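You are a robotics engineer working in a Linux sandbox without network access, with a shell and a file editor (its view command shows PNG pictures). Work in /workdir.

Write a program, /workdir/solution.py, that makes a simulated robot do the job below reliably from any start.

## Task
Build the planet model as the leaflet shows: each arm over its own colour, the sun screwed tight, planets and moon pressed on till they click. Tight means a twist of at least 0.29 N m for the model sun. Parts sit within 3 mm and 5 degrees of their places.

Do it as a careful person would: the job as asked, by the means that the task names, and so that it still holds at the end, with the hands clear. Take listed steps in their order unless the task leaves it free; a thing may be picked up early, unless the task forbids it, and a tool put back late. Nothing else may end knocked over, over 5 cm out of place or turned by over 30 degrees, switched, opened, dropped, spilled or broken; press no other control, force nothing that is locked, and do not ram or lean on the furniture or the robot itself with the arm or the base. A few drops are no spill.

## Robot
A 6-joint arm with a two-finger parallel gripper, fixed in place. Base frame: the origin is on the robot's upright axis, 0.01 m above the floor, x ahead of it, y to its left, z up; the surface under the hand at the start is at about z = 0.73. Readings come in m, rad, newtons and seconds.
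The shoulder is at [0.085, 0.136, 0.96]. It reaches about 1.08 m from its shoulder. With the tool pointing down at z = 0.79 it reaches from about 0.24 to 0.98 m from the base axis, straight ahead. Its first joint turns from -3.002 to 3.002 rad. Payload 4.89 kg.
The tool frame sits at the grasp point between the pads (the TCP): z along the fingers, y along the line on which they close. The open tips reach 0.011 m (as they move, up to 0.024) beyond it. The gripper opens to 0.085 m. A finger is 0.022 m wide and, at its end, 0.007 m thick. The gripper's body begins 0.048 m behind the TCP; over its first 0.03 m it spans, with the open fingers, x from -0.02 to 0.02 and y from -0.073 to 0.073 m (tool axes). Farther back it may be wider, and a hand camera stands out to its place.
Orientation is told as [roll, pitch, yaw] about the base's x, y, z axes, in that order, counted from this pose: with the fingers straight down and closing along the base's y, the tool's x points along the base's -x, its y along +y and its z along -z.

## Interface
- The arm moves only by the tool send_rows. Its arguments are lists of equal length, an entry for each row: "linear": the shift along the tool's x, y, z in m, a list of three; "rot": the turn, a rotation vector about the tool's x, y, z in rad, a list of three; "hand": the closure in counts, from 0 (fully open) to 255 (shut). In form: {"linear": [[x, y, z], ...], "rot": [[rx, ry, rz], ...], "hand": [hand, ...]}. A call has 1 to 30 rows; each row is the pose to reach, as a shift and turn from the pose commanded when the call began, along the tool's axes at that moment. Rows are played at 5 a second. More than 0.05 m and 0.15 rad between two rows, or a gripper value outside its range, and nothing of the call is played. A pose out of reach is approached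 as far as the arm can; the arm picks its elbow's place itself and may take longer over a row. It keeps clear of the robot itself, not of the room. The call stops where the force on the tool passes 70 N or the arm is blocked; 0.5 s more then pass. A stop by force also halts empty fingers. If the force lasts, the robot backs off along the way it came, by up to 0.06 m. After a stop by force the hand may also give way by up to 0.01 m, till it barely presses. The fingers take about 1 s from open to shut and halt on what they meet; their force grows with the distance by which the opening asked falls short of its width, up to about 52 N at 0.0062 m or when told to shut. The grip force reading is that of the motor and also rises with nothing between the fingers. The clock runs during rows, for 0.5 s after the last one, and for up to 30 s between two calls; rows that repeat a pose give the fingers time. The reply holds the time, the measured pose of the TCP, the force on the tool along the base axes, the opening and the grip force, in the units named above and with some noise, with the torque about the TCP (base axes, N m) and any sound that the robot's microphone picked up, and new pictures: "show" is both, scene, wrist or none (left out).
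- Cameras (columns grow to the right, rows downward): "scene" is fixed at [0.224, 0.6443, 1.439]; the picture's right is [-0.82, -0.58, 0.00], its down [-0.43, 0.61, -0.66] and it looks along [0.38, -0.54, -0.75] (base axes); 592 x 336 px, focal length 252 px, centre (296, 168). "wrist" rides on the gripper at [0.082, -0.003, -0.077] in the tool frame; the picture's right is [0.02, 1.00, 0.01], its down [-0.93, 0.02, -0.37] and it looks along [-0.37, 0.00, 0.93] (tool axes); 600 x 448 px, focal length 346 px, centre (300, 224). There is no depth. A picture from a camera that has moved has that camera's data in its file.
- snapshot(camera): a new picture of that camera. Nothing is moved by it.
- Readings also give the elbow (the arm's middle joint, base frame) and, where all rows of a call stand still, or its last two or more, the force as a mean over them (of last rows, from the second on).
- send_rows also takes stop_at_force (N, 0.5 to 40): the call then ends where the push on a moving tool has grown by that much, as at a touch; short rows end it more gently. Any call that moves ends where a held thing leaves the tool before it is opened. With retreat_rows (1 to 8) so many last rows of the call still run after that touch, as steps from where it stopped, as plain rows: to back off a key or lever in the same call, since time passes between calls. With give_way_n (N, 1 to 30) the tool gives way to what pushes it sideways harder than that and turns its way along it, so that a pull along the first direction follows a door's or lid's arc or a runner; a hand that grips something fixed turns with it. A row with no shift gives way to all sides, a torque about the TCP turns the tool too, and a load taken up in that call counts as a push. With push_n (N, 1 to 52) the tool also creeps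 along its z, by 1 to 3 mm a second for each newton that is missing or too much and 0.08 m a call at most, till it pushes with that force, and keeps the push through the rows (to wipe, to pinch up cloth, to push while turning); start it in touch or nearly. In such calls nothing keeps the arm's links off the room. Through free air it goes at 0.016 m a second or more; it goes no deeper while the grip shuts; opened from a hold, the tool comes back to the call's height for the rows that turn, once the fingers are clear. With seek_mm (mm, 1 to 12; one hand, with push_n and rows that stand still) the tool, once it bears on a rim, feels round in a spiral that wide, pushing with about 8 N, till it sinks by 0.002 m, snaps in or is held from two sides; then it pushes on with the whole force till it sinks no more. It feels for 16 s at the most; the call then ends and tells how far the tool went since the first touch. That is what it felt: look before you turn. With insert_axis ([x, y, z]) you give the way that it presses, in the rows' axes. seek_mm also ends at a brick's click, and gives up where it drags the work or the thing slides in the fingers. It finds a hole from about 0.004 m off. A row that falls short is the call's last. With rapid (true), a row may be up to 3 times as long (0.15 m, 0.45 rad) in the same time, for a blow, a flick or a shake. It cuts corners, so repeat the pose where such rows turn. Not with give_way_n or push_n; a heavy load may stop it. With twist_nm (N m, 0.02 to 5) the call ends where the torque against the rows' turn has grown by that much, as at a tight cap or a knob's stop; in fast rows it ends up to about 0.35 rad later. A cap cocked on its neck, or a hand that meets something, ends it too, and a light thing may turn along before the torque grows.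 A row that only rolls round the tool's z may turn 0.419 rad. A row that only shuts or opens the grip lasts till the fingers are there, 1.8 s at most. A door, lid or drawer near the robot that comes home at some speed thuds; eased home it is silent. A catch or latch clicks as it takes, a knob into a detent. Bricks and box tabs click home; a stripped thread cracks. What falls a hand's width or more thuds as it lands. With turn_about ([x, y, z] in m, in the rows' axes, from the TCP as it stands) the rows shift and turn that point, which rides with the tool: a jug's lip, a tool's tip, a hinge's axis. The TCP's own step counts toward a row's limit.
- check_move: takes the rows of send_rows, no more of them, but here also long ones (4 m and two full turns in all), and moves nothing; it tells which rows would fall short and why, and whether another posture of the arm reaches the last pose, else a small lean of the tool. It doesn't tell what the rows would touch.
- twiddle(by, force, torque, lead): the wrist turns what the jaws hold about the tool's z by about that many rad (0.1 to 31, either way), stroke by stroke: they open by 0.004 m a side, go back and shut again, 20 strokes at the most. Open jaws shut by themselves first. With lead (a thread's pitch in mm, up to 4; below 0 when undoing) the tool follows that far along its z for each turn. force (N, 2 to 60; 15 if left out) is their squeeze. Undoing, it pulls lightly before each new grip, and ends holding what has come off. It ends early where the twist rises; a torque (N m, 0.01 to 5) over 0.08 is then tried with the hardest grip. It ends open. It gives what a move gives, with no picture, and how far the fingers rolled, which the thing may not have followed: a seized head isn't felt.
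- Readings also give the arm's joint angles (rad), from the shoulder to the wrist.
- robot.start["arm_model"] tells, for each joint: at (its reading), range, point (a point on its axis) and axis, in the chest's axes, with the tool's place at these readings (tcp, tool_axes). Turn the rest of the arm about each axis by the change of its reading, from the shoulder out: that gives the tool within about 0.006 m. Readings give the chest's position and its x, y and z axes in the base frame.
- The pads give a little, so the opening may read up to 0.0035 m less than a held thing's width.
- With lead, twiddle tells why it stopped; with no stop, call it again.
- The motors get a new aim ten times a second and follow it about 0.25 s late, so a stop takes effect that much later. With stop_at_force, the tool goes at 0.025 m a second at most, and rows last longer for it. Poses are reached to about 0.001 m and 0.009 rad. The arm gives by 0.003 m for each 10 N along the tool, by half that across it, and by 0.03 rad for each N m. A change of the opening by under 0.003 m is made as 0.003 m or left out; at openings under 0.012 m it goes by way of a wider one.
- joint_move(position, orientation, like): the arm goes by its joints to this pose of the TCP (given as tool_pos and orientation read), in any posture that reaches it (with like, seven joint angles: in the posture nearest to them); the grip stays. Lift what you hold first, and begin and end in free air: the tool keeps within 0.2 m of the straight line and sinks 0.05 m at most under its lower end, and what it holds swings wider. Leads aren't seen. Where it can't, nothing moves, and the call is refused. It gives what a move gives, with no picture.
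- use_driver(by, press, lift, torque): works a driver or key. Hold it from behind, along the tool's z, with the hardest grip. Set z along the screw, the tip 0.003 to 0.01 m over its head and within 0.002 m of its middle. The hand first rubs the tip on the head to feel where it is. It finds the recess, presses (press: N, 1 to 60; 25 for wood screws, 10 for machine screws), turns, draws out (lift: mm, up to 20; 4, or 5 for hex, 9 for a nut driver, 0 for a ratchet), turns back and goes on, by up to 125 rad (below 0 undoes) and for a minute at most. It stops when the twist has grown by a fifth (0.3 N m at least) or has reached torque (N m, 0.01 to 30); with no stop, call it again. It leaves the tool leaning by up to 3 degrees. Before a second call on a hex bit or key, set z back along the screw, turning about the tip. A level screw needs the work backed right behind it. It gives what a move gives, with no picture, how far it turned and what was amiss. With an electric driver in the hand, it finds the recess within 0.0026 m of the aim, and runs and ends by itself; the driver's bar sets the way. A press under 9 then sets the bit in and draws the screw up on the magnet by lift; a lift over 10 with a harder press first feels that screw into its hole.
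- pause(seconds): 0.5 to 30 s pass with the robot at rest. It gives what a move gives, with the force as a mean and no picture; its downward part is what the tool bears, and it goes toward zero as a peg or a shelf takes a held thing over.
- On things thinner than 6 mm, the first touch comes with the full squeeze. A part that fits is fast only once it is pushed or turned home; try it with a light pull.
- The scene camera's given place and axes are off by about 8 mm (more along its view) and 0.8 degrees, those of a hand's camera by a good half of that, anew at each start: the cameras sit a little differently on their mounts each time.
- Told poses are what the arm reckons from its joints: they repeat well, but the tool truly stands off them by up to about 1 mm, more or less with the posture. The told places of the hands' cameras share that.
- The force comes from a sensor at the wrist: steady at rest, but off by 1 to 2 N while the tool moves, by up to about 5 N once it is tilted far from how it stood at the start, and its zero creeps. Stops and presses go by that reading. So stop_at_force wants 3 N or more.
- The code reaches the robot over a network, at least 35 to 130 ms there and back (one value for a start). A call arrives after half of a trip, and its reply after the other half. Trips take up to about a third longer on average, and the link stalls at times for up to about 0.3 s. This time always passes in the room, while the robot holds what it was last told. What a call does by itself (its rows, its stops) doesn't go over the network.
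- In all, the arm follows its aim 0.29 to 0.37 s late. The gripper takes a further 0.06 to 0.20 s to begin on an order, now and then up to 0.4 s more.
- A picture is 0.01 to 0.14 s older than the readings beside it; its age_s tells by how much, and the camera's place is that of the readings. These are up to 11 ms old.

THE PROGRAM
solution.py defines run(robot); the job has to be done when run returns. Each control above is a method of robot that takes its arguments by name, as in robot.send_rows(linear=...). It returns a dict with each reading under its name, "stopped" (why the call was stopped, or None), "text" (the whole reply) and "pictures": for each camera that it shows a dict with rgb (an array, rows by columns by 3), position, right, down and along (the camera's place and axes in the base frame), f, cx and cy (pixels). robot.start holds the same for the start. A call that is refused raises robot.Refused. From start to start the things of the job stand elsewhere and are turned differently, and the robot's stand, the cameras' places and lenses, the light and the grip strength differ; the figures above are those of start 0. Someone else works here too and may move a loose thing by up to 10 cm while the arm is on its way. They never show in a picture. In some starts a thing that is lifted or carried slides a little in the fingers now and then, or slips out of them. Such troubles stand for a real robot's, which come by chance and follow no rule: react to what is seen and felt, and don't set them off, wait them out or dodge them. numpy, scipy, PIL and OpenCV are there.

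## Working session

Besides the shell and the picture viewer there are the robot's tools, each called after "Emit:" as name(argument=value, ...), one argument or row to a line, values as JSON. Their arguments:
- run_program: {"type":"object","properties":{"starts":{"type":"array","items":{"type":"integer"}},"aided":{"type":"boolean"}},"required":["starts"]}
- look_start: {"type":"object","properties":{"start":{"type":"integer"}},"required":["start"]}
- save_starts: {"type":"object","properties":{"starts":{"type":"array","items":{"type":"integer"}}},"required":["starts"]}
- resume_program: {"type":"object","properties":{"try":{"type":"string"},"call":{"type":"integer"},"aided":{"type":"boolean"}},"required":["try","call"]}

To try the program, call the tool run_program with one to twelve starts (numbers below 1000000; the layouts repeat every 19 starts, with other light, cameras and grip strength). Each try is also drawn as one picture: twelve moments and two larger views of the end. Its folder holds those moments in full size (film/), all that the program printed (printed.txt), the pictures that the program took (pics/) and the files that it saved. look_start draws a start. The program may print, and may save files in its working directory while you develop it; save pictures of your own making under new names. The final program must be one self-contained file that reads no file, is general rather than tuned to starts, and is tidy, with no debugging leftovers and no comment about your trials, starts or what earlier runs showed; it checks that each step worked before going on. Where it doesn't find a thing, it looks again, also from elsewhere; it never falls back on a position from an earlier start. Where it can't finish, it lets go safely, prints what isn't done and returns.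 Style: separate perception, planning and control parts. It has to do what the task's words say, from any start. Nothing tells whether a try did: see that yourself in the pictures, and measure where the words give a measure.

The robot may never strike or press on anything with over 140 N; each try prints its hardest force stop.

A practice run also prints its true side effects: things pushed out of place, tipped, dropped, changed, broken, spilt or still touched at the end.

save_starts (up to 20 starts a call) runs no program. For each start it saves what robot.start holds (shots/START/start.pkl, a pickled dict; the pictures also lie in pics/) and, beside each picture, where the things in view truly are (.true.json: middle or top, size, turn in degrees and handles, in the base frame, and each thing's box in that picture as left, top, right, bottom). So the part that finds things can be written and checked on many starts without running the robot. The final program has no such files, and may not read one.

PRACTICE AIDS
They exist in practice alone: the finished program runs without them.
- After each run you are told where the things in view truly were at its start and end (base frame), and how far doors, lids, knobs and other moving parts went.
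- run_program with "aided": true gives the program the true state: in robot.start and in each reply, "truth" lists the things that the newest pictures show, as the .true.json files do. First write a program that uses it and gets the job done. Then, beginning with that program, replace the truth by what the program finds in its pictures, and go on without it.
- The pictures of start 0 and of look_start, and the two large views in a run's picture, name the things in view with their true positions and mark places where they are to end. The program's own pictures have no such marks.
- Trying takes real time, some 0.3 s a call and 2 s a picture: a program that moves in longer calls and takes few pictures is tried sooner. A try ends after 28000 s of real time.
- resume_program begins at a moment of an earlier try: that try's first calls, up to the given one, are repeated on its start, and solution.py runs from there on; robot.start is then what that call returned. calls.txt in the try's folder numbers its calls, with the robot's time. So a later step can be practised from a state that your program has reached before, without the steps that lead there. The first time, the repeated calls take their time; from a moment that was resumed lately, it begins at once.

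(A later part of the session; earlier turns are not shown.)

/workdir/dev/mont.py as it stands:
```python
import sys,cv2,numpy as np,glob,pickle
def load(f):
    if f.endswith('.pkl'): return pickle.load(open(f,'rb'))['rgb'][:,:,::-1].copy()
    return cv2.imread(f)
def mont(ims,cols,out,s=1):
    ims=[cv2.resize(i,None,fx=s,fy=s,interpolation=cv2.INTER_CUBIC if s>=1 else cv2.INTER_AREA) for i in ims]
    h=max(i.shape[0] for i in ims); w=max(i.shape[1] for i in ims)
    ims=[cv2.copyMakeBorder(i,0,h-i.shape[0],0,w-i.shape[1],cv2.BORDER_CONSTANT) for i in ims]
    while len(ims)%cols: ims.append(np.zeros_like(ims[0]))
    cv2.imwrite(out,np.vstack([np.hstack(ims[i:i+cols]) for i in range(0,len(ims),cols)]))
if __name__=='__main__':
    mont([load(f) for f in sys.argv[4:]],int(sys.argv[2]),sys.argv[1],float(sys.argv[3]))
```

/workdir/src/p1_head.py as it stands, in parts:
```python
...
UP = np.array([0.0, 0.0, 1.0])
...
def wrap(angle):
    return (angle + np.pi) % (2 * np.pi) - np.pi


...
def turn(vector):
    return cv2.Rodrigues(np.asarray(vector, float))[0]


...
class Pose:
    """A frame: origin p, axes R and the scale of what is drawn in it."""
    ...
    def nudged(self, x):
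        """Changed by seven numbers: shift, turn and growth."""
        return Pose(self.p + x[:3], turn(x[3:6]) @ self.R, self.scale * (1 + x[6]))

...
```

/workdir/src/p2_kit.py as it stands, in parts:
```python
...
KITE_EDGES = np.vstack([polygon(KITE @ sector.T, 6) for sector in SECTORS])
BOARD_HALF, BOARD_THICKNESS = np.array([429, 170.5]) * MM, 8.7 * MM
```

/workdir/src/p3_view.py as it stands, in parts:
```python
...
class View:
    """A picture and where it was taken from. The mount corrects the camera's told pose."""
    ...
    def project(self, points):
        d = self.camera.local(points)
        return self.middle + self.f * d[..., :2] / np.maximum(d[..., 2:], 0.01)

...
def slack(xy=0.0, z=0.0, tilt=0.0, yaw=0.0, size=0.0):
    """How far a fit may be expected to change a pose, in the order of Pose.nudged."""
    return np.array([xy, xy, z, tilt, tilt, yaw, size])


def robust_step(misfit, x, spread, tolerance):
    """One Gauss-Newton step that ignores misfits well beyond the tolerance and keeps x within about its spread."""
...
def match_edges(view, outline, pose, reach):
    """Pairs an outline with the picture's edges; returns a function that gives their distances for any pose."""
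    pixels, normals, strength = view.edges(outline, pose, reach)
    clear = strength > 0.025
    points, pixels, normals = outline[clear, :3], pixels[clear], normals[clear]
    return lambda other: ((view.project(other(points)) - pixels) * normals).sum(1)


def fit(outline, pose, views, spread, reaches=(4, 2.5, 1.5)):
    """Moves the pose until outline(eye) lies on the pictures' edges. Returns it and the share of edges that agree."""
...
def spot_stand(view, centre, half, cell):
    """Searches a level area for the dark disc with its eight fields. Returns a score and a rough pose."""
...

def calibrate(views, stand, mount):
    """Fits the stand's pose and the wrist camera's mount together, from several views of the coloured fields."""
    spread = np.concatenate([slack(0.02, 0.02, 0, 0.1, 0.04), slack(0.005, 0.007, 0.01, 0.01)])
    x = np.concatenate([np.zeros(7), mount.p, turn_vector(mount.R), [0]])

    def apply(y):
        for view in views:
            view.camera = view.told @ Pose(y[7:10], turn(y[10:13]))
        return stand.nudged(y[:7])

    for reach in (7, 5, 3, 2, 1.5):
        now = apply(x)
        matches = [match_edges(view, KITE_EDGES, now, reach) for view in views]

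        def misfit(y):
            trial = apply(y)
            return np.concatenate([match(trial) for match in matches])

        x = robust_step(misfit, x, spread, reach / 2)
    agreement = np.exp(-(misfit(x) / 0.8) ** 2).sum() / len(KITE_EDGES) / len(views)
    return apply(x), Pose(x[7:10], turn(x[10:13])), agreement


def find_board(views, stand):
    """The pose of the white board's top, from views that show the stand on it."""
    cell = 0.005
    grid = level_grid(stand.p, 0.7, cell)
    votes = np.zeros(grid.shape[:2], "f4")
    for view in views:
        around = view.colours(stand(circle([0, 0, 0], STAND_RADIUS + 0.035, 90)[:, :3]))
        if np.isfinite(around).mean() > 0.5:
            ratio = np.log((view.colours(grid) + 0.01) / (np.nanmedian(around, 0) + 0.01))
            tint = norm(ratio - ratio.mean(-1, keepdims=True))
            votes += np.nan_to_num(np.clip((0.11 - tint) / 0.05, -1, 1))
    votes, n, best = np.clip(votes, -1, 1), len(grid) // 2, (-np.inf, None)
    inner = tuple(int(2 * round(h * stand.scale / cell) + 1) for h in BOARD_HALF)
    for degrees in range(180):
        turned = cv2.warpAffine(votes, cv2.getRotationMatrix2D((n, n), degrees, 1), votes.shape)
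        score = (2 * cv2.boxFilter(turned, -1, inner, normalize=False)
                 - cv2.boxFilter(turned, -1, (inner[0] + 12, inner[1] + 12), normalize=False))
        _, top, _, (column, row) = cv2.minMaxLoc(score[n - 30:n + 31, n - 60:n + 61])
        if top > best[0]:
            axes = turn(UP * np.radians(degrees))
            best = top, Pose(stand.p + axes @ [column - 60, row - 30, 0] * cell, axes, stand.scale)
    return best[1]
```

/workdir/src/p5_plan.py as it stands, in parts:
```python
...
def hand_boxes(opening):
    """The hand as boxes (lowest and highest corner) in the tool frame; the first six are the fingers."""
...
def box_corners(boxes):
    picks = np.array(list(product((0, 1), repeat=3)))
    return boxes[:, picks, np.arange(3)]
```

Emit:
run_program(
  starts=[1,2,3,4,5,6,7,8,9,10,14,15],
  aided=true,
)

```text
start 1: the program ran to its end; ended at 108 s after 72 calls; force stops 0; side effects: none; picture: runs/016_start1/film.png
truly, at the start (base frame, m): planet stand middle [0.639, -0.289, 0.811], turned 32.0 degrees; planet arm middle [0.981, -0.255, 0.754], turned 61.0 degrees; planet arm middle [0.905, -0.169, 0.754], turned 54.0 degrees; planet arm middle [0.945, -0.188, 0.754], turned 54.0 degrees; planet arm middle [0.811, -0.125, 0.754], turned -162.0 degrees; planet arm middle [0.859, 0.016, 0.754], turned 81.0 degrees; planet arm middle [0.413, -0.428, 0.754], turned -134.0 degrees; planet arm middle [0.794, -0.079, 0.754], turned 1.0 degrees; planet arm middle [0.537, -0.387, 0.754], turned -125.0 degrees; brass sleeve middle [0.824, -0.231, 0.748], turned -13.0 degrees; planet neptune middle [0.388, -0.691, 0.744], turned -76.0 degrees; planet uranus middle [0.453, -0.547, 0.753], turned -29.0 degrees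; planet saturn middle [0.339, -0.65, 0.747], turned 63.0 degrees; planet jupiter middle [0.594, -0.445, 0.758], turned -24.0 degrees; planet mars middle [0.383, -0.577, 0.749], turned -33.0 degrees; planet earth middle [0.708, -0.529, 0.751], turned 0.0 degrees
truly, at the end (base frame, m): planet stand middle [0.639, -0.289, 0.811], turned 32.0 degrees; planet arm middle [0.981, -0.255, 0.754], turned 61.0 degrees; planet arm middle [0.905, -0.169, 0.754], turned 54.0 degrees; planet arm middle [0.945, -0.188, 0.754], turned 54.0 degrees; planet arm middle [0.811, -0.125, 0.754], turned -162.0 degrees; planet arm middle [0.859, 0.016, 0.754], turned 81.0 degrees; planet arm middle [0.413, -0.428, 0.754], turned -134.0 degrees; planet arm middle [0.794, -0.079, 0.754], turned 1.0 degrees; planet arm middle [0.537, -0.387, 0.754], turned -125.0 degrees; brass sleeve middle [0.824, -0.231, 0.748], turned -13.0 degrees; planet neptune middle [0.388, -0.691, 0.744], turned -76.0 degrees; planet uranus middle [0.453, -0.547, 0.753], turned -29.0 degrees; planet saturn middle [0.339, -0.65, 0.747], turned 63.0 degrees; planet jupiter middle [0.594, -0.445, 0.758], turned -24.0 degrees; planet mars middle [0.383, -0.577, 0.749], turned -33.0 degrees; planet earth middle [0.708, -0.529, 0.751], turned 0.0 degrees

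start 2: the program ran to its end; ended at 148 s after 96 calls; force stops 0; side effects: none; picture: runs/016_start2/film.png
truly, at the start (base frame, m): planet stand middle [0.664, 0.255, 0.818], turned -83.0 degrees; planet arm middle [0.811, 0.525, 0.76], turned 87.0 degrees; planet arm middle [0.704, 0.539, 0.76], turned 84.0 degrees; planet arm middle [0.74, 0.535, 0.76], turned 90.0 degrees; planet arm middle [0.639, 0.527, 0.76], turned 85.0 degrees; planet arm middle [0.565, 0.593, 0.76], turned -96.0 degrees; planet arm middle [0.69, 0.092, 0.76], turned -109.0 degrees; planet arm middle [0.493, 0.564, 0.759], turned -4.0 degrees; planet arm middle [0.467, 0.026, 0.752], turned -124.0 degrees; brass sleeve middle [0.668, 0.365, 0.755], turned -109.0 degrees; planet neptune middle [0.743, -0.088, 0.759], turned 178.0 degrees; planet uranus middle [0.583, -0.049, 0.76], turned -41.0 degrees; planet saturn middle [0.634, -0.22, 0.754], turned 111.0 degrees; planet jupiter middle [0.476, 0.181, 0.757], turned 155.0 degrees; planet mars middle [0.538, -0.213, 0.748], turned -33.0 degrees; planet earth middle [0.839, -0.203, 0.749], turned -78.0 degrees
truly, at the end (base frame, m): planet stand middle [0.664, 0.255, 0.818], turned -83.0 degrees; planet arm middle [0.811, 0.525, 0.76], turned 87.0 degrees; planet arm middle [0.704, 0.539, 0.76], turned 84.0 degrees; planet arm middle [0.74, 0.535, 0.76], turned 90.0 degrees; planet arm middle [0.639, 0.527, 0.76], turned 85.0 degrees; planet arm middle [0.565, 0.593, 0.76], turned -96.0 degrees; planet arm middle [0.69, 0.092, 0.76], turned -109.0 degrees; planet arm middle [0.493, 0.564, 0.759], turned -4.0 degrees; planet arm middle [0.467, 0.026, 0.752], turned -124.0 degrees; planet neptune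 middle [0.743, -0.088, 0.759], turned 178.0 degrees; planet uranus middle [0.583, -0.049, 0.76], turned -41.0 degrees; planet saturn middle [0.634, -0.22, 0.754], turned 111.0 degrees; planet jupiter middle [0.476, 0.181, 0.757], turned 155.0 degrees; planet mars middle [0.538, -0.213, 0.748], turned -33.0 degrees; planet earth middle [0.839, -0.203, 0.749], turned -78.0 degrees; planet venus middle [0.574, -0.13, 0.757], turned -123.0 degrees

start 3: the program crashed; ended at 35 s after 22 calls; force stops 0; side effects: none; picture: runs/016_start3/film.png
truly, at the start (base frame, m): planet stand middle [0.604, 0.197, 0.82], turned 144.0 degrees; planet arm middle [0.796, 0.544, 0.759], turned 97.0 degrees; planet arm middle [0.676, 0.546, 0.759], turned -83.0 degrees; planet arm middle [0.749, 0.525, 0.759], turned -71.0 degrees; planet arm middle [0.624, 0.549, 0.759], turned -80.0 degrees; planet arm middle [0.581, 0.514, 0.759], turned 96.0 degrees; planet arm middle [0.581, -0.068, 0.759], turned 1.0 degrees; planet arm middle [0.475, 0.557, 0.756], turned 128.0 degrees; planet arm middle [0.735, 0.041, 0.759], turned -65.0 degrees; brass sleeve middle [0.6, 0.401, 0.753], turned 113.0 degrees; planet neptune middle [0.886, -0.198, 0.758], turned -109.0 degrees; planet uranus middle [0.715, -0.218, 0.758], turned 4.0 degrees; planet saturn middle [0.721, -0.122, 0.761], turned -157.0 degrees; planet jupiter middle [0.582, 0.048, 0.764], turned -126.0 degrees; planet mars middle [0.651, -0.125, 0.754], turned -87.0 degrees; planet venus middle [0.844, -0.056, 0.756], turned 176.0 degrees
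truly, at the end (base frame, m): planet stand middle [0.604, 0.197, 0.82], turned 144.0 degrees; planet arm middle [0.796, 0.544, 0.759], turned 97.0 degrees; planet arm middle [0.676, 0.546, 0.759], turned -83.0 degrees; planet arm middle [0.749, 0.525, 0.759], turned -71.0 degrees; planet arm middle [0.624, 0.549, 0.759], turned -80.0 degrees; planet arm middle [0.581, 0.514, 0.759], turned 96.0 degrees; planet arm middle [0.581, -0.068, 0.759], turned 1.0 degrees; planet arm middle [0.475, 0.557, 0.756], turned 128.0 degrees; planet arm middle [0.735, 0.041, 0.759], turned -65.0 degrees; brass sleeve middle [0.6, 0.401, 0.753], turned 113.0 degrees; planet saturn middle [0.721, -0.122, 0.761], turned -157.0 degrees; planet jupiter middle [0.582, 0.048, 0.764], turned -126.0 degrees; model sun middle [0.791, -0.196, 0.767], turned 178.0 degrees; teal painting shirt middle [0.61, 0.805, 0.768], its own corners (two of the hem, then the upper outer ends) [[0.528, 0.781, 0.737], [0.602, 0.808, 0.737], [0.67, 0.713, 0.737], [0.545, 0.872, 0.737]], the middle of its top edge [0.703, 0.788, 0.738], 20% lying open
Traceback (most recent call last):
  File "solution.py", line 425, in run
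    if a.kin.ik(p,R) is not None: a.go(p,R); note(a.snap('survey')); break
                                             ~~~~^^^^^^^^^^^^^^^^^^
  File "solution.py", line 420, in note
    for t in c['truth']: T[(t['name'],t['size'][0])]=t
                                      ~^^^^^^^^
KeyError: 'size'

start 4: the program crashed; ended at 33 s after 21 calls; force stops 0; side effects: none; picture: runs/016_start4/film.png
truly, at the start (base frame, m): planet stand middle [0.657, -0.242, 0.824], turned -148.0 degrees; planet arm middle [0.965, -0.096, 0.762], turned 47.0 degrees; planet arm middle [1.049, -0.126, 0.762], turned 59.0 degrees; planet arm middle [1.011, -0.111, 0.762], turned 49.0 degrees; planet arm middle [0.937, -0.046, 0.762], turned 47.0 degrees; planet arm middle [0.902, 0.051, 0.762], turned 152.0 degrees; planet arm middle [0.502, -0.439, 0.762], turned -97.0 degrees; planet arm middle [0.837, 0.025, 0.762], turned -174.0 degrees; planet arm middle [0.483, -0.325, 0.762], turned -166.0 degrees; brass sleeve middle [0.834, -0.115, 0.757], turned -43.0 degrees; planet uranus middle [0.36, -0.662, 0.752], turned 133.0 degrees; planet saturn middle [0.541, -0.587, 0.764], turned -32.0 degrees; planet jupiter middle [0.629, -0.433, 0.767], turned 8.0 degrees; model moon middle [0.877, -0.362, 0.756], turned 26.0 degrees; model sun middle [0.494, -0.63, 0.771], turned -25.0 degrees
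truly, at the end (base frame, m): planet stand middle [0.657, -0.242, 0.824], turned -148.0 degrees; planet arm middle [0.965, -0.096, 0.762], turned 47.0 degrees; planet arm middle [1.049, -0.126, 0.762], turned 59.0 degrees; planet arm middle [1.011, -0.111, 0.762], turned 49.0 degrees; planet arm middle [0.937, -0.046, 0.762], turned 47.0 degrees; planet arm middle [0.902, 0.051, 0.762], turned 152.0 degrees; planet arm middle [0.502, -0.439, 0.762], turned -97.0 degrees; planet arm middle [0.837, 0.025, 0.762], turned -174.0 degrees; planet arm middle [0.483, -0.325, 0.762], turned -166.0 degrees; brass sleeve middle [0.834, -0.115, 0.757], turned -43.0 degrees; planet saturn middle [0.541, -0.587, 0.764], turned -32.0 degrees; planet jupiter middle [0.629, -0.433, 0.767], turned 8.0 degrees; model sun middle [0.494, -0.63, 0.771], turned -25.0 degrees; teal painting shirt middle [1.118, 0.169, 0.772], its own corners (two of the hem, then the upper outer ends) [[1.045, 0.214, 0.741], [1.115, 0.178, 0.741], [1.089, 0.063, 0.74], [1.125, 0.262, 0.74]], the middle of its top edge [1.167, 0.089, 0.741], 20% lying open; planet kit board middle [0.734, -0.3, 0.75], turned -131.0 degrees
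Traceback (most recent call last):
  File "solution.py", line 425, in run
    if a.kin.ik(p,R) is not None: a.go(p,R); note(a.snap('survey')); break
                                             ~~~~^^^^^^^^^^^^^^^^^^
  File "solution.py", line 420, in note
    for t in c['truth']: T[(t['name'],t['size'][0])]=t
                                      ~^^^^^^^^
KeyError: 'size'

start 5: the program crashed; ended at 33 s after 21 calls; force stops 0; side effects: none; picture: runs/016_start5/film.png
truly, at the start (base frame, m): planet stand middle [0.721, 0.19, 0.831], turned -86.0 degrees; planet arm middle [0.951, 0.483, 0.768], turned 16.0 degrees; planet arm middle [0.76, 0.478, 0.771], turned 92.0 degrees; planet arm middle [0.814, 0.44, 0.771], turned -91.0 degrees; planet arm middle [0.723, 0.466, 0.771], turned 86.0 degrees; planet arm middle [0.661, 0.504, 0.771], turned -121.0 degrees; planet arm middle [0.671, -0.002, 0.771], turned -78.0 degrees; planet arm middle [0.573, 0.485, 0.77], turned 62.0 degrees; planet arm middle [0.589, 0.095, 0.771], turned -50.0 degrees; brass sleeve middle [0.726, 0.335, 0.765], turned -19.0 degrees; planet neptune middle [0.621, -0.167, 0.769], turned -8.0 degrees; planet uranus middle [0.82, -0.235, 0.77], turned 124.0 degrees; planet saturn middle [0.793, -0.132, 0.772], turned 78.0 degrees; planet jupiter middle [0.602, 0.182, 0.775], turned 132.0 degrees; planet mars middle [0.737, -0.26, 0.766], turned -120.0 degrees; planet venus middle [0.65, -0.132, 0.767], turned -16.0 degrees
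truly, at the end (base frame, m): planet stand middle [0.721, 0.19, 0.831], turned -86.0 degrees; planet arm middle [0.951, 0.483, 0.768], turned 16.0 degrees; planet arm middle [0.76, 0.478, 0.771], turned 92.0 degrees; planet arm middle [0.814, 0.44, 0.771], turned -91.0 degrees; planet arm middle [0.723, 0.466, 0.771], turned 86.0 degrees; planet arm middle [0.661, 0.504, 0.771], turned -121.0 degrees; planet arm middle [0.671, -0.002, 0.771], turned -78.0 degrees; planet arm middle [0.573, 0.485, 0.77], turned 62.0 degrees; planet arm middle [0.589, 0.095, 0.771], turned -50.0 degrees; brass sleeve middle [0.726, 0.335, 0.765], turned -19.0 degrees; planet saturn middle [0.793, -0.132, 0.772], turned 78.0 degrees; planet jupiter middle [0.602, 0.182, 0.775], turned 132.0 degrees; teal painting shirt middle [0.753, 0.755, 0.78], its own corners (two of the hem, then the upper outer ends) [[0.667, 0.75, 0.749], [0.745, 0.76, 0.749], [0.79, 0.652, 0.749], [0.704, 0.835, 0.749]], the middle of its top edge [0.839, 0.718, 0.75], 20% lying open; planet kit board middle [0.713, 0.157, 0.758], turned -96.0 degrees
Traceback (most recent call last):
  File "solution.py", line 425, in run
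    if a.kin.ik(p,R) is not None: a.go(p,R); note(a.snap('survey')); break
                                             ~~~~^^^^^^^^^^^^^^^^^^
  File "solution.py", line 420, in note
    for t in c['truth']: T[(t['name'],t['size'][0])]=t
                                      ~^^^^^^^^
KeyError: 'size'

start 6: the program crashed; ended at 34 s after 22 calls; force stops 0; side effects: none; picture: runs/016_start6/film.png
truly, at the start (base frame, m): planet stand middle [0.452, 0.582, 0.816], turned 35.0 degrees; planet arm middle [0.354, 0.844, 0.754], turned -49.0 degrees; planet arm middle [0.32, 0.818, 0.754], turned 125.0 degrees; planet arm middle [0.296, 0.762, 0.754], turned 128.0 degrees; planet arm middle [0.224, 0.75, 0.754], turned -44.0 degrees; planet arm middle [0.207, 0.68, 0.754], turned 102.0 degrees; planet arm middle [0.585, 0.294, 0.754], turned -104.0 degrees; planet arm middle [0.16, 0.627, 0.754], turned 136.0 degrees; planet arm middle [0.344, 0.462, 0.754], turned -158.0 degrees; brass sleeve middle [0.175, 0.559, 0.74], turned -124.0 degrees; planet uranus middle [0.754, 0.26, 0.754], turned 7.0 degrees; planet saturn middle [0.83, 0.345, 0.764], turned 70.0 degrees; planet jupiter middle [0.413, 0.417, 0.759], turned -15.0 degrees; planet mars middle [0.595, 0.203, 0.749], turned -25.0 degrees; planet venus middle [0.799, 0.41, 0.751], turned 55.0 degrees; planet mercury middle [0.737, 0.3, 0.749], turned 129.0 degrees
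truly, at the end (base frame, m): planet stand middle [0.452, 0.582, 0.816], turned 35.0 degrees; planet arm middle [0.354, 0.844, 0.754], turned -49.0 degrees; planet arm middle [0.32, 0.818, 0.754], turned 125.0 degrees; planet arm middle [0.296, 0.762, 0.754], turned 128.0 degrees; planet arm middle [0.224, 0.75, 0.754], turned -44.0 degrees; planet arm middle [0.207, 0.68, 0.754], turned 102.0 degrees; planet arm middle [0.585, 0.294, 0.754], turned -104.0 degrees; planet arm middle [0.16, 0.627, 0.754], turned 136.0 degrees; planet arm middle [0.344, 0.462, 0.754], turned -158.0 degrees; brass sleeve middle [0.175, 0.559, 0.74], turned -124.0 degrees; planet saturn middle [0.83, 0.345, 0.764], turned 70.0 degrees; planet jupiter middle [0.413, 0.417, 0.759], turned -15.0 degrees; model sun middle [0.653, 0.152, 0.763], turned 131.0 degrees; teal painting shirt middle [0.046, 0.933, 0.763], its own corners (two of the hem, then the upper outer ends) [[-0.005, 0.863, 0.733], [0.037, 0.931, 0.732], [0.149, 0.896, 0.732], [-0.046, 0.947, 0.732]], the middle of its top edge [0.13, 0.976, 0.733], 20% lying open; planet kit board middle [0.481, 0.52, 0.742], turned -46.0 degrees
Traceback (most recent call last):
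  File "solution.py", line 425, in run
    if a.kin.ik(p,R) is not None: a.go(p,R); note(a.snap('survey')); break
                                             ~~~~^^^^^^^^^^^^^^^^^^
  File "solution.py", line 420, in note
    for t in c['truth']: T[(t['name'],t['size'][0])]=t
                                      ~^^^^^^^^
KeyError: 'size'

start 7: the program ran to its end; ended at 141 s after 97 calls; force stops 0; side effects: none; picture: runs/016_start7/film.png
truly, at the start (base frame, m): planet stand middle [0.605, 0.225, 0.821], turned 126.0 degrees; planet arm middle [0.872, 0.542, 0.761], turned -111.0 degrees; planet arm middle [0.758, 0.517, 0.764], turned -81.0 degrees; planet arm middle [0.709, 0.476, 0.764], turned -81.0 degrees; planet arm middle [0.653, 0.509, 0.764], turned -83.0 degrees; planet arm middle [0.605, 0.51, 0.764], turned 95.0 degrees; planet arm middle [0.623, -0.06, 0.764], turned -57.0 degrees; planet arm middle [0.548, 0.553, 0.764], turned 28.0 degrees; planet arm middle [0.553, 0.005, 0.764], turned 89.0 degrees; brass sleeve middle [0.538, 0.38, 0.759], turned 62.0 degrees; planet neptune middle [0.797, -0.096, 0.762], turned -41.0 degrees; planet uranus middle [0.714, -0.241, 0.755], turned 12.0 degrees; planet saturn middle [0.839, -0.217, 0.757], turned -47.0 degrees; planet jupiter middle [0.595, 0.054, 0.768], turned -126.0 degrees; planet mars middle [0.622, -0.239, 0.751], turned -46.0 degrees; planet earth middle [0.809, 0.272, 0.761], turned -133.0 degrees
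truly, at the end (base frame, m): planet stand middle [0.605, 0.225, 0.821], turned 126.0 degrees; planet arm middle [0.872, 0.542, 0.761], turned -111.0 degrees; planet arm middle [0.758, 0.517, 0.764], turned -81.0 degrees; planet arm middle [0.709, 0.476, 0.764], turned -81.0 degrees; planet arm middle [0.653, 0.509, 0.764], turned -83.0 degrees; planet arm middle [0.605, 0.51, 0.764], turned 95.0 degrees; planet arm middle [0.623, -0.06, 0.764], turned -57.0 degrees; planet arm middle [0.548, 0.553, 0.764], turned 28.0 degrees; planet arm middle [0.553, 0.005, 0.764], turned 89.0 degrees; planet neptune middle [0.797, -0.096, 0.762], turned -41.0 degrees; planet uranus middle [0.714, -0.241, 0.755], turned 12.0 degrees; planet saturn middle [0.839, -0.217, 0.757], turned -47.0 degrees; planet jupiter middle [0.595, 0.054, 0.768], turned -126.0 degrees; planet mars middle [0.622, -0.239, 0.751], turned -46.0 degrees; model sun middle [0.675, -0.131, 0.772], turned -115.0 degrees; planet kit board middle [0.698, 0.201, 0.752], turned -89.0 degrees

start 8: the program crashed; ended at 33 s after 22 calls; force stops 0; side effects: none; picture: runs/016_start8/film.png
truly, at the start (base frame, m): planet stand middle [0.633, 0.088, 0.831], turned 98.0 degrees; planet arm middle [0.801, 0.338, 0.771], turned 89.0 degrees; planet arm middle [0.705, 0.41, 0.771], turned 88.0 degrees; planet arm middle [0.757, 0.427, 0.771], turned -105.0 degrees; planet arm middle [0.666, 0.422, 0.771], turned 79.0 degrees; planet arm middle [0.589, 0.39, 0.771], turned 79.0 degrees; planet arm middle [0.56, -0.137, 0.771], turned 109.0 degrees; planet arm middle [0.547, 0.448, 0.771], turned 111.0 degrees; planet arm middle [0.631, -0.091, 0.771], turned -158.0 degrees; brass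 sleeve middle [0.523, 0.221, 0.766], turned 126.0 degrees; planet uranus middle [0.498, -0.186, 0.771], turned 133.0 degrees; planet saturn middle [0.765, -0.289, 0.772], turned 5.0 degrees; planet jupiter middle [0.579, -0.052, 0.776], turned 177.0 degrees; planet mars middle [0.659, -0.194, 0.767], turned 106.0 degrees; planet earth middle [0.835, -0.114, 0.76], turned 101.0 degrees; planet venus middle [0.698, -0.277, 0.768], turned -66.0 degrees
truly, at the end (base frame, m): planet stand middle [0.633, 0.088, 0.831], turned 98.0 degrees; planet arm middle [0.801, 0.338, 0.771], turned 89.0 degrees; planet arm middle [0.705, 0.41, 0.771], turned 88.0 degrees; planet arm middle [0.757, 0.427, 0.771], turned -105.0 degrees; planet arm middle [0.666, 0.422, 0.771], turned 79.0 degrees; planet arm middle [0.589, 0.39, 0.771], turned 79.0 degrees; planet arm middle [0.56, -0.137, 0.771], turned 109.0 degrees; planet arm middle [0.547, 0.448, 0.771], turned 111.0 degrees; planet arm middle [0.631, -0.091, 0.771], turned -158.0 degrees; brass sleeve middle [0.523, 0.221, 0.766], turned 126.0 degrees; planet uranus middle [0.498, -0.186, 0.771], turned 133.0 degrees; planet saturn middle [0.765, -0.289, 0.772], turned 5.0 degrees; planet jupiter middle [0.579, -0.052, 0.776], turned 177.0 degrees; model sun middle [0.549, -0.287, 0.78], turned 171.0 degrees; teal painting shirt middle [0.663, 0.699, 0.781], its own corners (two of the hem, then the upper outer ends) [[0.578, 0.688, 0.75], [0.655, 0.704, 0.75], [0.707, 0.599, 0.75], [0.609, 0.775, 0.75]], the middle of its top edge [0.752, 0.668, 0.751], 20% lying open; planet kit board middle [0.663, 0.099, 0.759], turned -92.0 degrees
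Traceback (most recent call last):
  File "solution.py", line 425, in run
    if a.kin.ik(p,R) is not None: a.go(p,R); note(a.snap('survey')); break
                                             ~~~~^^^^^^^^^^^^^^^^^^
  File "solution.py", line 420, in note
    for t in c['truth']: T[(t['name'],t['size'][0])]=t
                                      ~^^^^^^^^
KeyError: 'size'

start 9: the program ran to its end; ended at 165 s after 112 calls; force stops 0; side effects: none; picture: runs/016_start9/film.png
truly, at the start (base frame, m): planet stand middle [0.669, 0.156, 0.815], turned -118.0 degrees; planet arm middle [0.863, 0.484, 0.756], turned 102.0 degrees; planet arm middle [0.773, 0.497, 0.756], turned 79.0 degrees; planet arm middle [0.824, 0.501, 0.756], turned 94.0 degrees; planet arm middle [0.71, 0.495, 0.756], turned 100.0 degrees; planet arm middle [0.588, 0.592, 0.756], turned -141.0 degrees; planet arm middle [0.661, -0.035, 0.756], turned -66.0 degrees; planet arm middle [0.63, 0.482, 0.756], turned -3.0 degrees; planet arm middle [0.601, -0.062, 0.756], turned 126.0 degrees; brass sleeve middle [0.688, 0.343, 0.75], turned -71.0 degrees; planet neptune middle [0.814, -0.115, 0.753], turned -66.0 degrees; planet uranus middle [0.653, -0.222, 0.755], turned -28.0 degrees; planet saturn middle [0.834, -0.232, 0.749], turned -167.0 degrees; planet jupiter middle [0.738, 0.008, 0.76], turned -148.0 degrees; planet mars middle [0.773, -0.088, 0.751], turned -50.0 degrees; planet venus middle [0.716, -0.246, 0.744], turned 39.0 degrees
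truly, at the end (base frame, m): planet stand middle [0.669, 0.156, 0.815], turned -118.0 degrees; planet arm middle [0.863, 0.484, 0.756], turned 102.0 degrees; planet arm middle [0.773, 0.497, 0.756], turned 79.0 degrees; planet arm middle [0.824, 0.501, 0.756], turned 94.0 degrees; planet arm middle [0.71, 0.495, 0.756], turned 100.0 degrees; planet arm middle [0.588, 0.592, 0.756], turned -141.0 degrees; planet arm middle [0.661, -0.035, 0.756], turned -66.0 degrees; planet arm middle [0.63, 0.482, 0.756], turned -3.0 degrees; planet arm middle [0.601, -0.062, 0.756], turned 126.0 degrees; brass sleeve middle [0.688, 0.343, 0.75], turned -71.0 degrees; planet neptune middle [0.814, -0.115, 0.753], turned -66.0 degrees; planet uranus middle [0.653, -0.222, 0.755], turned -28.0 degrees; planet saturn middle [0.834, -0.232, 0.749], turned -167.0 degrees; planet jupiter middle [0.738, 0.008, 0.76], turned -148.0 degrees; planet venus middle [0.716, -0.246, 0.744], turned 39.0 degrees; model sun middle [0.653, -0.149, 0.764], turned -121.0 degrees

start 10: the program ran to its end; ended at 148 s after 98 calls; force stops 0; side effects: none; picture: runs/016_start10/film.png
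truly, at the start (base frame, m): planet stand middle [0.593, 0.198, 0.811], turned 141.0 degrees; planet arm middle [0.871, 0.519, 0.753], turned 63.0 degrees; planet arm middle [0.73, 0.441, 0.753], turned 87.0 degrees; planet arm middle [0.789, 0.426, 0.753], turned 106.0 degrees; planet arm middle [0.637, 0.528, 0.753], turned -174.0 degrees; planet arm middle [0.639, 0.444, 0.753], turned 166.0 degrees; planet arm middle [0.677, 0.007, 0.753], turned 14.0 degrees; planet arm middle [0.552, 0.456, 0.753], turned 41.0 degrees; planet arm middle [0.552, -0.08, 0.753], turned -9.0 degrees; planet neptune middle [0.744, -0.271, 0.752], turned -94.0 degrees; planet uranus middle [0.786, -0.27, 0.752], turned -79.0 degrees; planet saturn middle [0.667, -0.31, 0.745], turned -99.0 degrees; planet jupiter middle [0.557, 0.007, 0.757], turned -120.0 degrees; planet mars middle [0.602, -0.225, 0.748], turned -94.0 degrees; planet earth middle [0.755, 0.116, 0.75], turned 81.0 degrees; planet venus middle [0.659, -0.189, 0.75], turned -35.0 degrees
truly, at the end (base frame, m): planet stand middle [0.593, 0.198, 0.811], turned 141.0 degrees; planet arm middle [0.871, 0.519, 0.753], turned 63.0 degrees; planet arm middle [0.73, 0.441, 0.753], turned 87.0 degrees; planet arm middle [0.789, 0.426, 0.753], turned 106.0 degrees; planet arm middle [0.637, 0.528, 0.753], turned -174.0 degrees; planet arm middle [0.639, 0.444, 0.753], turned 166.0 degrees; planet arm middle [0.677, 0.007, 0.753], turned 14.0 degrees; planet arm middle [0.552, 0.456, 0.753], turned 41.0 degrees; planet arm middle [0.552, -0.08, 0.753], turned -9.0 degrees; planet neptune middle [0.744, -0.271, 0.752], turned -94.0 degrees; planet uranus middle [0.786, -0.27, 0.752], turned -79.0 degrees; planet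 saturn middle [0.667, -0.31, 0.745], turned -99.0 degrees; planet jupiter middle [0.557, 0.007, 0.757], turned -120.0 degrees; planet mars middle [0.602, -0.225, 0.748], turned -94.0 degrees; planet venus middle [0.659, -0.189, 0.75], turned -35.0 degrees; model sun middle [0.525, -0.248, 0.761], turned -72.0 degrees

start 14: the program ran to its end; ended at 114 s after 80 calls; force stops 0; side effects: none; picture: runs/016_start14/film.png
truly, at the start (base frame, m): planet stand middle [0.444, -0.417, 0.825], turned -164.0 degrees; planet arm middle [0.878, -0.422, 0.764], turned -136.0 degrees; planet arm middle [0.883, -0.339, 0.764], turned 31.0 degrees; planet arm middle [0.83, -0.314, 0.764], turned -155.0 degrees; planet arm middle [0.82, -0.245, 0.764], turned 35.0 degrees; planet arm middle [0.75, -0.21, 0.764], turned 58.0 degrees; planet arm middle [0.338, -0.553, 0.764], turned -135.0 degrees; planet arm middle [0.708, -0.165, 0.764], turned -112.0 degrees; planet arm middle [0.301, -0.494, 0.764], turned -119.0 degrees; brass sleeve middle [0.587, -0.307, 0.759], turned 55.0 degrees; planet neptune middle [0.396, -0.752, 0.763], turned -137.0 degrees; planet uranus middle [0.285, -0.882, 0.753], turned 56.0 degrees; planet saturn middle [0.22, -0.743, 0.758], turned 72.0 degrees; planet jupiter middle [0.367, -0.632, 0.769], turned 2.0 degrees; planet mars middle [0.322, -0.774, 0.76], turned 84.0 degrees; planet earth middle [0.728, -0.624, 0.752], turned -151.0 degrees
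truly, at the end (base frame, m): planet stand middle [0.444, -0.417, 0.825], turned -164.0 degrees; planet arm middle [0.878, -0.422, 0.764], turned -136.0 degrees; planet arm middle [0.883, -0.339, 0.764], turned 31.0 degrees; planet arm middle [0.83, -0.314, 0.764], turned -155.0 degrees; planet arm middle [0.82, -0.245, 0.764], turned 35.0 degrees; planet arm middle [0.75, -0.21, 0.764], turned 58.0 degrees; planet arm middle [0.338, -0.553, 0.764], turned -135.0 degrees; planet arm middle [0.708, -0.165, 0.764], turned -112.0 degrees; planet arm middle [0.301, -0.494, 0.764], turned -119.0 degrees; brass sleeve middle [0.587, -0.307, 0.759], turned 55.0 degrees; planet neptune middle [0.396, -0.752, 0.763], turned -137.0 degrees; planet uranus middle [0.285, -0.882, 0.753], turned 56.0 degrees; planet saturn middle [0.22, -0.743, 0.758], turned 72.0 degrees; planet jupiter middle [0.367, -0.632, 0.769], turned 2.0 degrees; planet mars middle [0.322, -0.774, 0.76], turned 84.0 degrees; planet earth middle [0.728, -0.624, 0.752], turned -151.0 degrees

start 15: the program crashed; ended at 35 s after 22 calls; force stops 0; side effects: none; picture: runs/016_start15/film.png
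truly, at the start (base frame, m): planet stand middle [0.614, 0.224, 0.817], turned 45.0 degrees; planet arm middle [0.823, 0.534, 0.757], turned -88.0 degrees; planet arm middle [0.728, 0.526, 0.757], turned 89.0 degrees; planet arm middle [0.778, 0.544, 0.757], turned 82.0 degrees; planet arm middle [0.671, 0.556, 0.757], turned -100.0 degrees; planet arm middle [0.556, 0.515, 0.757], turned 27.0 degrees; planet arm middle [0.607, -0.012, 0.757], turned 6.0 degrees; planet arm middle [0.546, 0.607, 0.757], turned 1.0 degrees; planet arm middle [0.494, -0.006, 0.749], turned 116.0 degrees; brass sleeve middle [0.568, 0.446, 0.752], turned -149.0 degrees; planet neptune middle [0.697, -0.27, 0.746], turned -9.0 degrees; planet uranus middle [0.792, -0.137, 0.757], turned -95.0 degrees; planet saturn middle [0.748, -0.071, 0.767], turned 84.0 degrees; planet jupiter middle [0.709, 0.032, 0.762], turned -153.0 degrees; planet mars middle [0.813, -0.027, 0.752], turned 148.0 degrees; planet earth middle [0.884, -0.177, 0.745], turned -88.0 degrees
truly, at the end (base frame, m): planet stand middle [0.614, 0.224, 0.817], turned 45.0 degrees; planet arm middle [0.823, 0.534, 0.757], turned -88.0 degrees; planet arm middle [0.728, 0.526, 0.757], turned 89.0 degrees; planet arm middle [0.778, 0.544, 0.757], turned 82.0 degrees; planet arm middle [0.671, 0.556, 0.757], turned -100.0 degrees; planet arm middle [0.556, 0.515, 0.757], turned 27.0 degrees; planet arm middle [0.607, -0.012, 0.757], turned 6.0 degrees; planet arm middle [0.546, 0.607, 0.757], turned 1.0 degrees; brass sleeve middle [0.568, 0.446, 0.752], turned -149.0 degrees; planet saturn middle [0.748, -0.071, 0.767], turned 84.0 degrees; planet jupiter middle [0.709, 0.032, 0.762], turned -153.0 degrees; teal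 painting shirt middle [0.676, 0.822, 0.767], its own corners (two of the hem, then the upper outer ends) [[0.591, 0.809, 0.737], [0.668, 0.827, 0.736], [0.723, 0.723, 0.736], [0.62, 0.897, 0.736]], the middle of its top edge [0.766, 0.793, 0.737], 20% lying open; planet kit board middle [0.695, 0.216, 0.745], turned -91.0 degrees
Traceback (most recent call last):
  File "solution.py", line 425, in run
    if a.kin.ik(p,R) is not None: a.go(p,R); note(a.snap('survey')); break
                                             ~~~~^^^^^^^^^^^^^^^^^^
  File "solution.py", line 420, in note
    for t in c['truth']: T[(t['name'],t['size'][0])]=t
                                      ~^^^^^^^^
KeyError: 'size'
```

```bash
cd /workdir; for i in 1 2 3 4 5 6 7 8 9 10 14 15; do echo -n "$i: "; grep -a '^\[' runs/016_start$i/log.txt | grep -v planet| tail -2 | cut -c1-130 | tr '\n' ' '; echo; done; python3 dev/mont.py tmp/m.png 3 1.1 runs/016_start*/*leaflet.pkl
```

```text
1: [ 0.6383 -0.2897  0.7399] 0.9574292354551196 0.8846239216973936 [0.0034 0.     0.0029] [ 0.0035 -0.0006  0.0054] [ 0.6749 -0.3582  0.7399] 0.7504915783575618 
2: [0.6859 0.2514 0.7358] 0.9714244613925357 0.25152417325938564 [-0.0076  0.0103  0.0069] [-0.0017 -0.0052 -0.0018] [0.6609 0.2314 0.7358] 1.5707963267948966 
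3: [0.6034 0.1961 0.7451] 1.009187834546126 0.8825750642168195 [ 0.0001  0.0026 -0.009 ] [-0.0059  0.0009  0.0048] [0.7071 0.2138 0.7451] 1.6929693744344996 
4: [ 0.6575 -0.242   0.7491] 1.0199489357898972 0.8714050929454511 [-0.0006 -0.0012 -0.0028] [-0.0002 -0.0028  0.0048] [ 0.7281 -0.3056  0.7491] 0.8377580409572782 
5: [0.7202 0.1909 0.7569] 0.9966776241106997 0.864153110287413 [0.0013 0.0009 0.0006] [-0.0013 -0.0015 -0.0123] [0.7103 0.1518 0.7569] 1.4486232791552935 
6: [0.4517 0.5824 0.7408] 1.0105579353002698 0.8932301942991923 [ 0.0026  0.0005 -0.0018] [-0.0074 -0.0063  0.0003] [0.4964 0.5074 0.7408] 2.3387411976724017 
7: [0.5943 0.2251 0.725 ] 0.9593847977491506 0.3397159190143529 [-0.0056 -0.001   0.0065] [ 0.0306  0.0189 -0.0102] [0.8505 0.4089 0.725 ] 1.064650843716541 
8: [0.632  0.0879 0.7572] 0.9862173209181435 0.8797720675268549 [0.0017 0.0065 0.0125] [-0.0007 -0.0034 -0.0024] [0.6671 0.0917 0.7572] 1.53588974175501 
9: [0.6691 0.1563 0.7423] 0.9825667186353687 0.8748935667588752 [ 0.0017 -0.0001 -0.0045] [ 0.0003 -0.0055 -0.0026] [0.7428 0.1939 0.7423] 1.6057029118347832 
10: [0.5928 0.1979 0.7394] 0.9747458780590647 0.8560541855943818 [ 0.0002  0.0006 -0.0025] [-0.0027 -0.0006 -0.0024] [0.6845 0.133  0.7394] 1.5184364492350666 
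14: [ 0.4443 -0.4175  0.7509] 0.9997285788926329 0.9011229529449563 [ 0.0021  0.006  -0.0059] [-0.0015 -0.006  -0.0029] [ 0.5641 -0.4621  0.7509] 0.6806784082777885 
15: [0.614  0.2246 0.7439] 0.9871347018096918 0.8677127697378646 [-0.0051 -0.0025  0.0063] [ 0.0033 -0.0084  0.0038] [0.6889 0.2183 0.7439] 1.5533430342749532 
```

View /workdir/tmp/m.png

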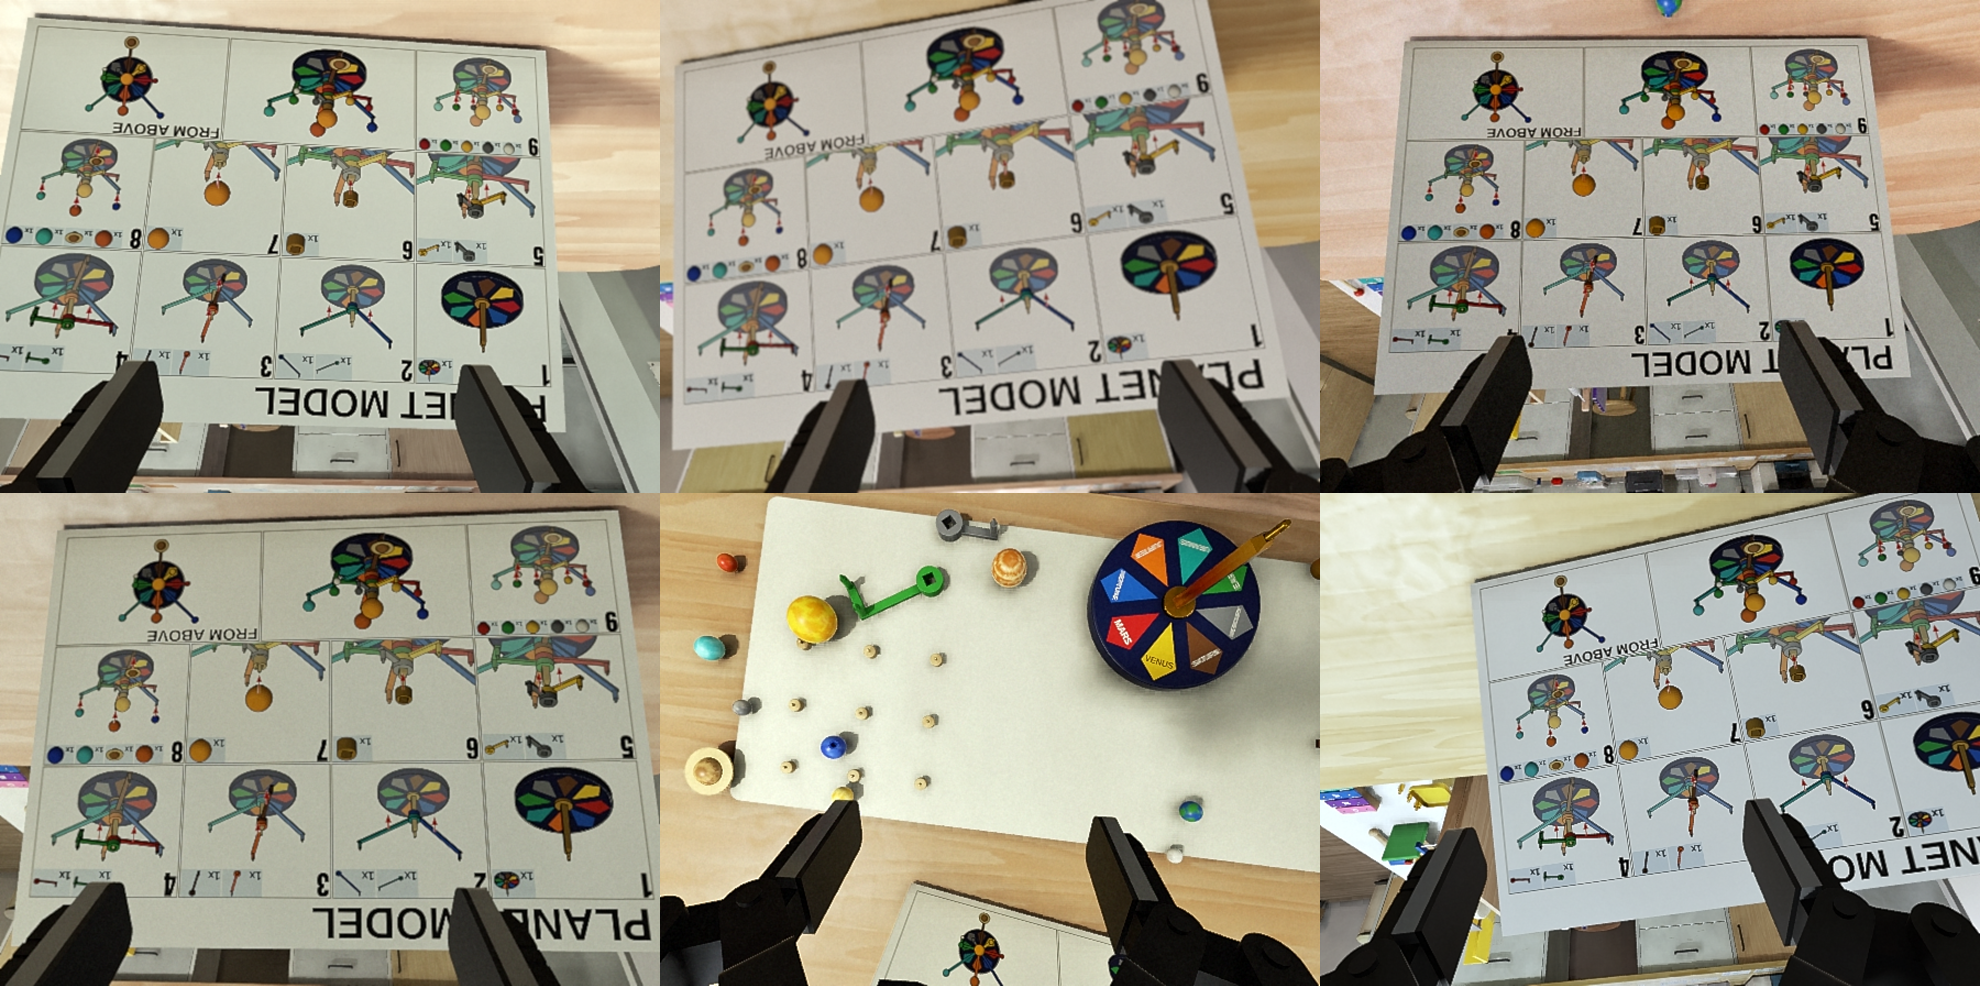

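```bash
cd /workdir && python3 - <<'EOF'
import re
s=open('src/p3_view.py').read()
a=s.index('def calibrate'); b=s.index('def find_board')
s=s[:a]+'''def sight_stand(view, guess):
    """The stand's pose as this one view shows it near the guess, or None."""
    score, rough = spot_stand(view, guess.p, 0.25, 0.002)
    if score < 0.3:
        return None
    rough = Pose(rough.p, guess.R @ turn(UP * wrap(8 * (rough.yaw - guess.yaw)) / 8), guess.scale)
    pose, agreement = fit(lambda eye: KITE_EDGES, rough, [view], slack(0.01, 0, 0.03, 0.1, 0.05), (5, 4, 2.5, 1.5))
    return pose if agreement > 0.55 else None


def calibrate(views, sightings):
    """Fits the stand's pose and the wrist camera's mount together, from several sightings of the coloured fields."""
    spread = np.concatenate([slack(0.05, 0.05, 0, 0.2, 0.1), slack(0.015, 0.02, 0.03, 0.03)])
    matches = [match_edges(view, KITE_EDGES, pose, 1.5) for view, pose in zip(views, sightings)]

    def misfit(y):
        for view in views:
            view.camera = view.told @ Pose(y[7:10], turn(y[10:13]))
        return np.concatenate([match(sightings[-1].nudged(y[:7])) for match in matches])

    x = np.zeros(14)
    for tolerance in (30, 10, 3, 1, 0.7):
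        x = robust_step(misfit, x, spread, tolerance)
    return sightings[-1].nudged(x[:7]), Pose(x[7:10], turn(x[10:13])), np.mean(abs(misfit(x)) < 0.8)


'''+s[b:]
open('src/p3_view.py','w').write(s)
EOF
cat > dev/lib.py <<'EOF'
import pickle,glob,json,time,sys,os
for f in sorted(glob.glob('/workdir/src/p*.py')): exec(compile(open(f).read(),f,'exec'))
np.set_printoptions(precision=4,suppress=True,linewidth=200)
from mont import mont
def loadv(f,mount=Pose([0,0,0])):
    c=pickle.load(open(f,'rb'))
    v=View(c,mount,Pose(c['p'],c['R'])(box_corners(hand_boxes(c['w'])[:6]))); v.c=c; v.file=f
    return v
def truth(run):
    T={}
    for f in sorted(glob.glob(run+'/v*.pkl'))[::-1]:
        for t in pickle.load(open(f,'rb'))['truth'] or []:
            if 'size' in t: T[(t['name'],t['size'][0])]=t
    return list(T.values())
def tget(T,n): return ([t for t in T if n in t['name']]+[None])[0]
def calib(run):
    V=[loadv(f) for f in sorted(glob.glob(run+'/*_cal.pkl'))]
    t=tget(V[0].c['truth'],'stand')
    g=Pose([*t['centre'][:2],.745]); S=[]
    for v in V:
        s=sight_stand(v,g); S.append(s); g=s or g
    ok=[i for i,s in enumerate(S) if s]
    st,mount,ag=calibrate([V[i] for i in ok],[S[i] for i in ok])
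    return [V[i] for i in ok],st,mount,ag
def u8(im): return (np.nan_to_num(im)[...,::-1].clip(0,1)*255).astype('u1')
EOF
cat > dev/t_cal.py <<'EOF'
from lib import *
ims=[]
for run in sorted(glob.glob('runs/016*')):
    V,st,m,ag=calib(run); T=truth(run); t=tget(T,'stand'); tb=tget(T,'board')
    b=find_board(V,st)
    print(run[-7:],len(V),'%.2f'%ag,((st.p-[*t['centre'][:2],t['foot_top_z'][0]])*1000).round(1),'%.3f %.3f'%(st.scale,t['size'][0]/.179),m.p*1000, '' if not tb else (((b.p-tb['centre'])[:2]*1000).round(),round((np.degrees(b.yaw)-tb['yaw']+90)%180-90),np.array(tb['size'])/st.scale))
    im=u8(V[0].image)
    cv2.polylines(im,[V[0].project(b(np.array([[1,1,0],[1,-1,0],[-1,-1,0],[-1,1,0]])*[*BOARD_HALF,0])).astype('i4')],True,(0,0,255)); ims.append(im)
mont(ims,4,'tmp/m.png',.75)
EOF
PYTHONPATH=dev python3 dev/t_cal.py
```

```text
Traceback (most recent call last):
  File "/workdir/dev/t_cal.py", line 1, in <module>
    from lib import *
  File "/workdir/dev/lib.py", line 2, in <module>
    for f in sorted(glob.glob('/workdir/src/p*.py')): exec(compile(open(f).read(),f,'exec'))
                                                      ~~~~^^^^^^^^^^^^^^^^^^^^^^^^^^^^^^^^^^
  File "/workdir/src/p1_head.py", line 5, in <module>
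    import cv2
ModuleNotFoundError: No module named 'cv2'
```

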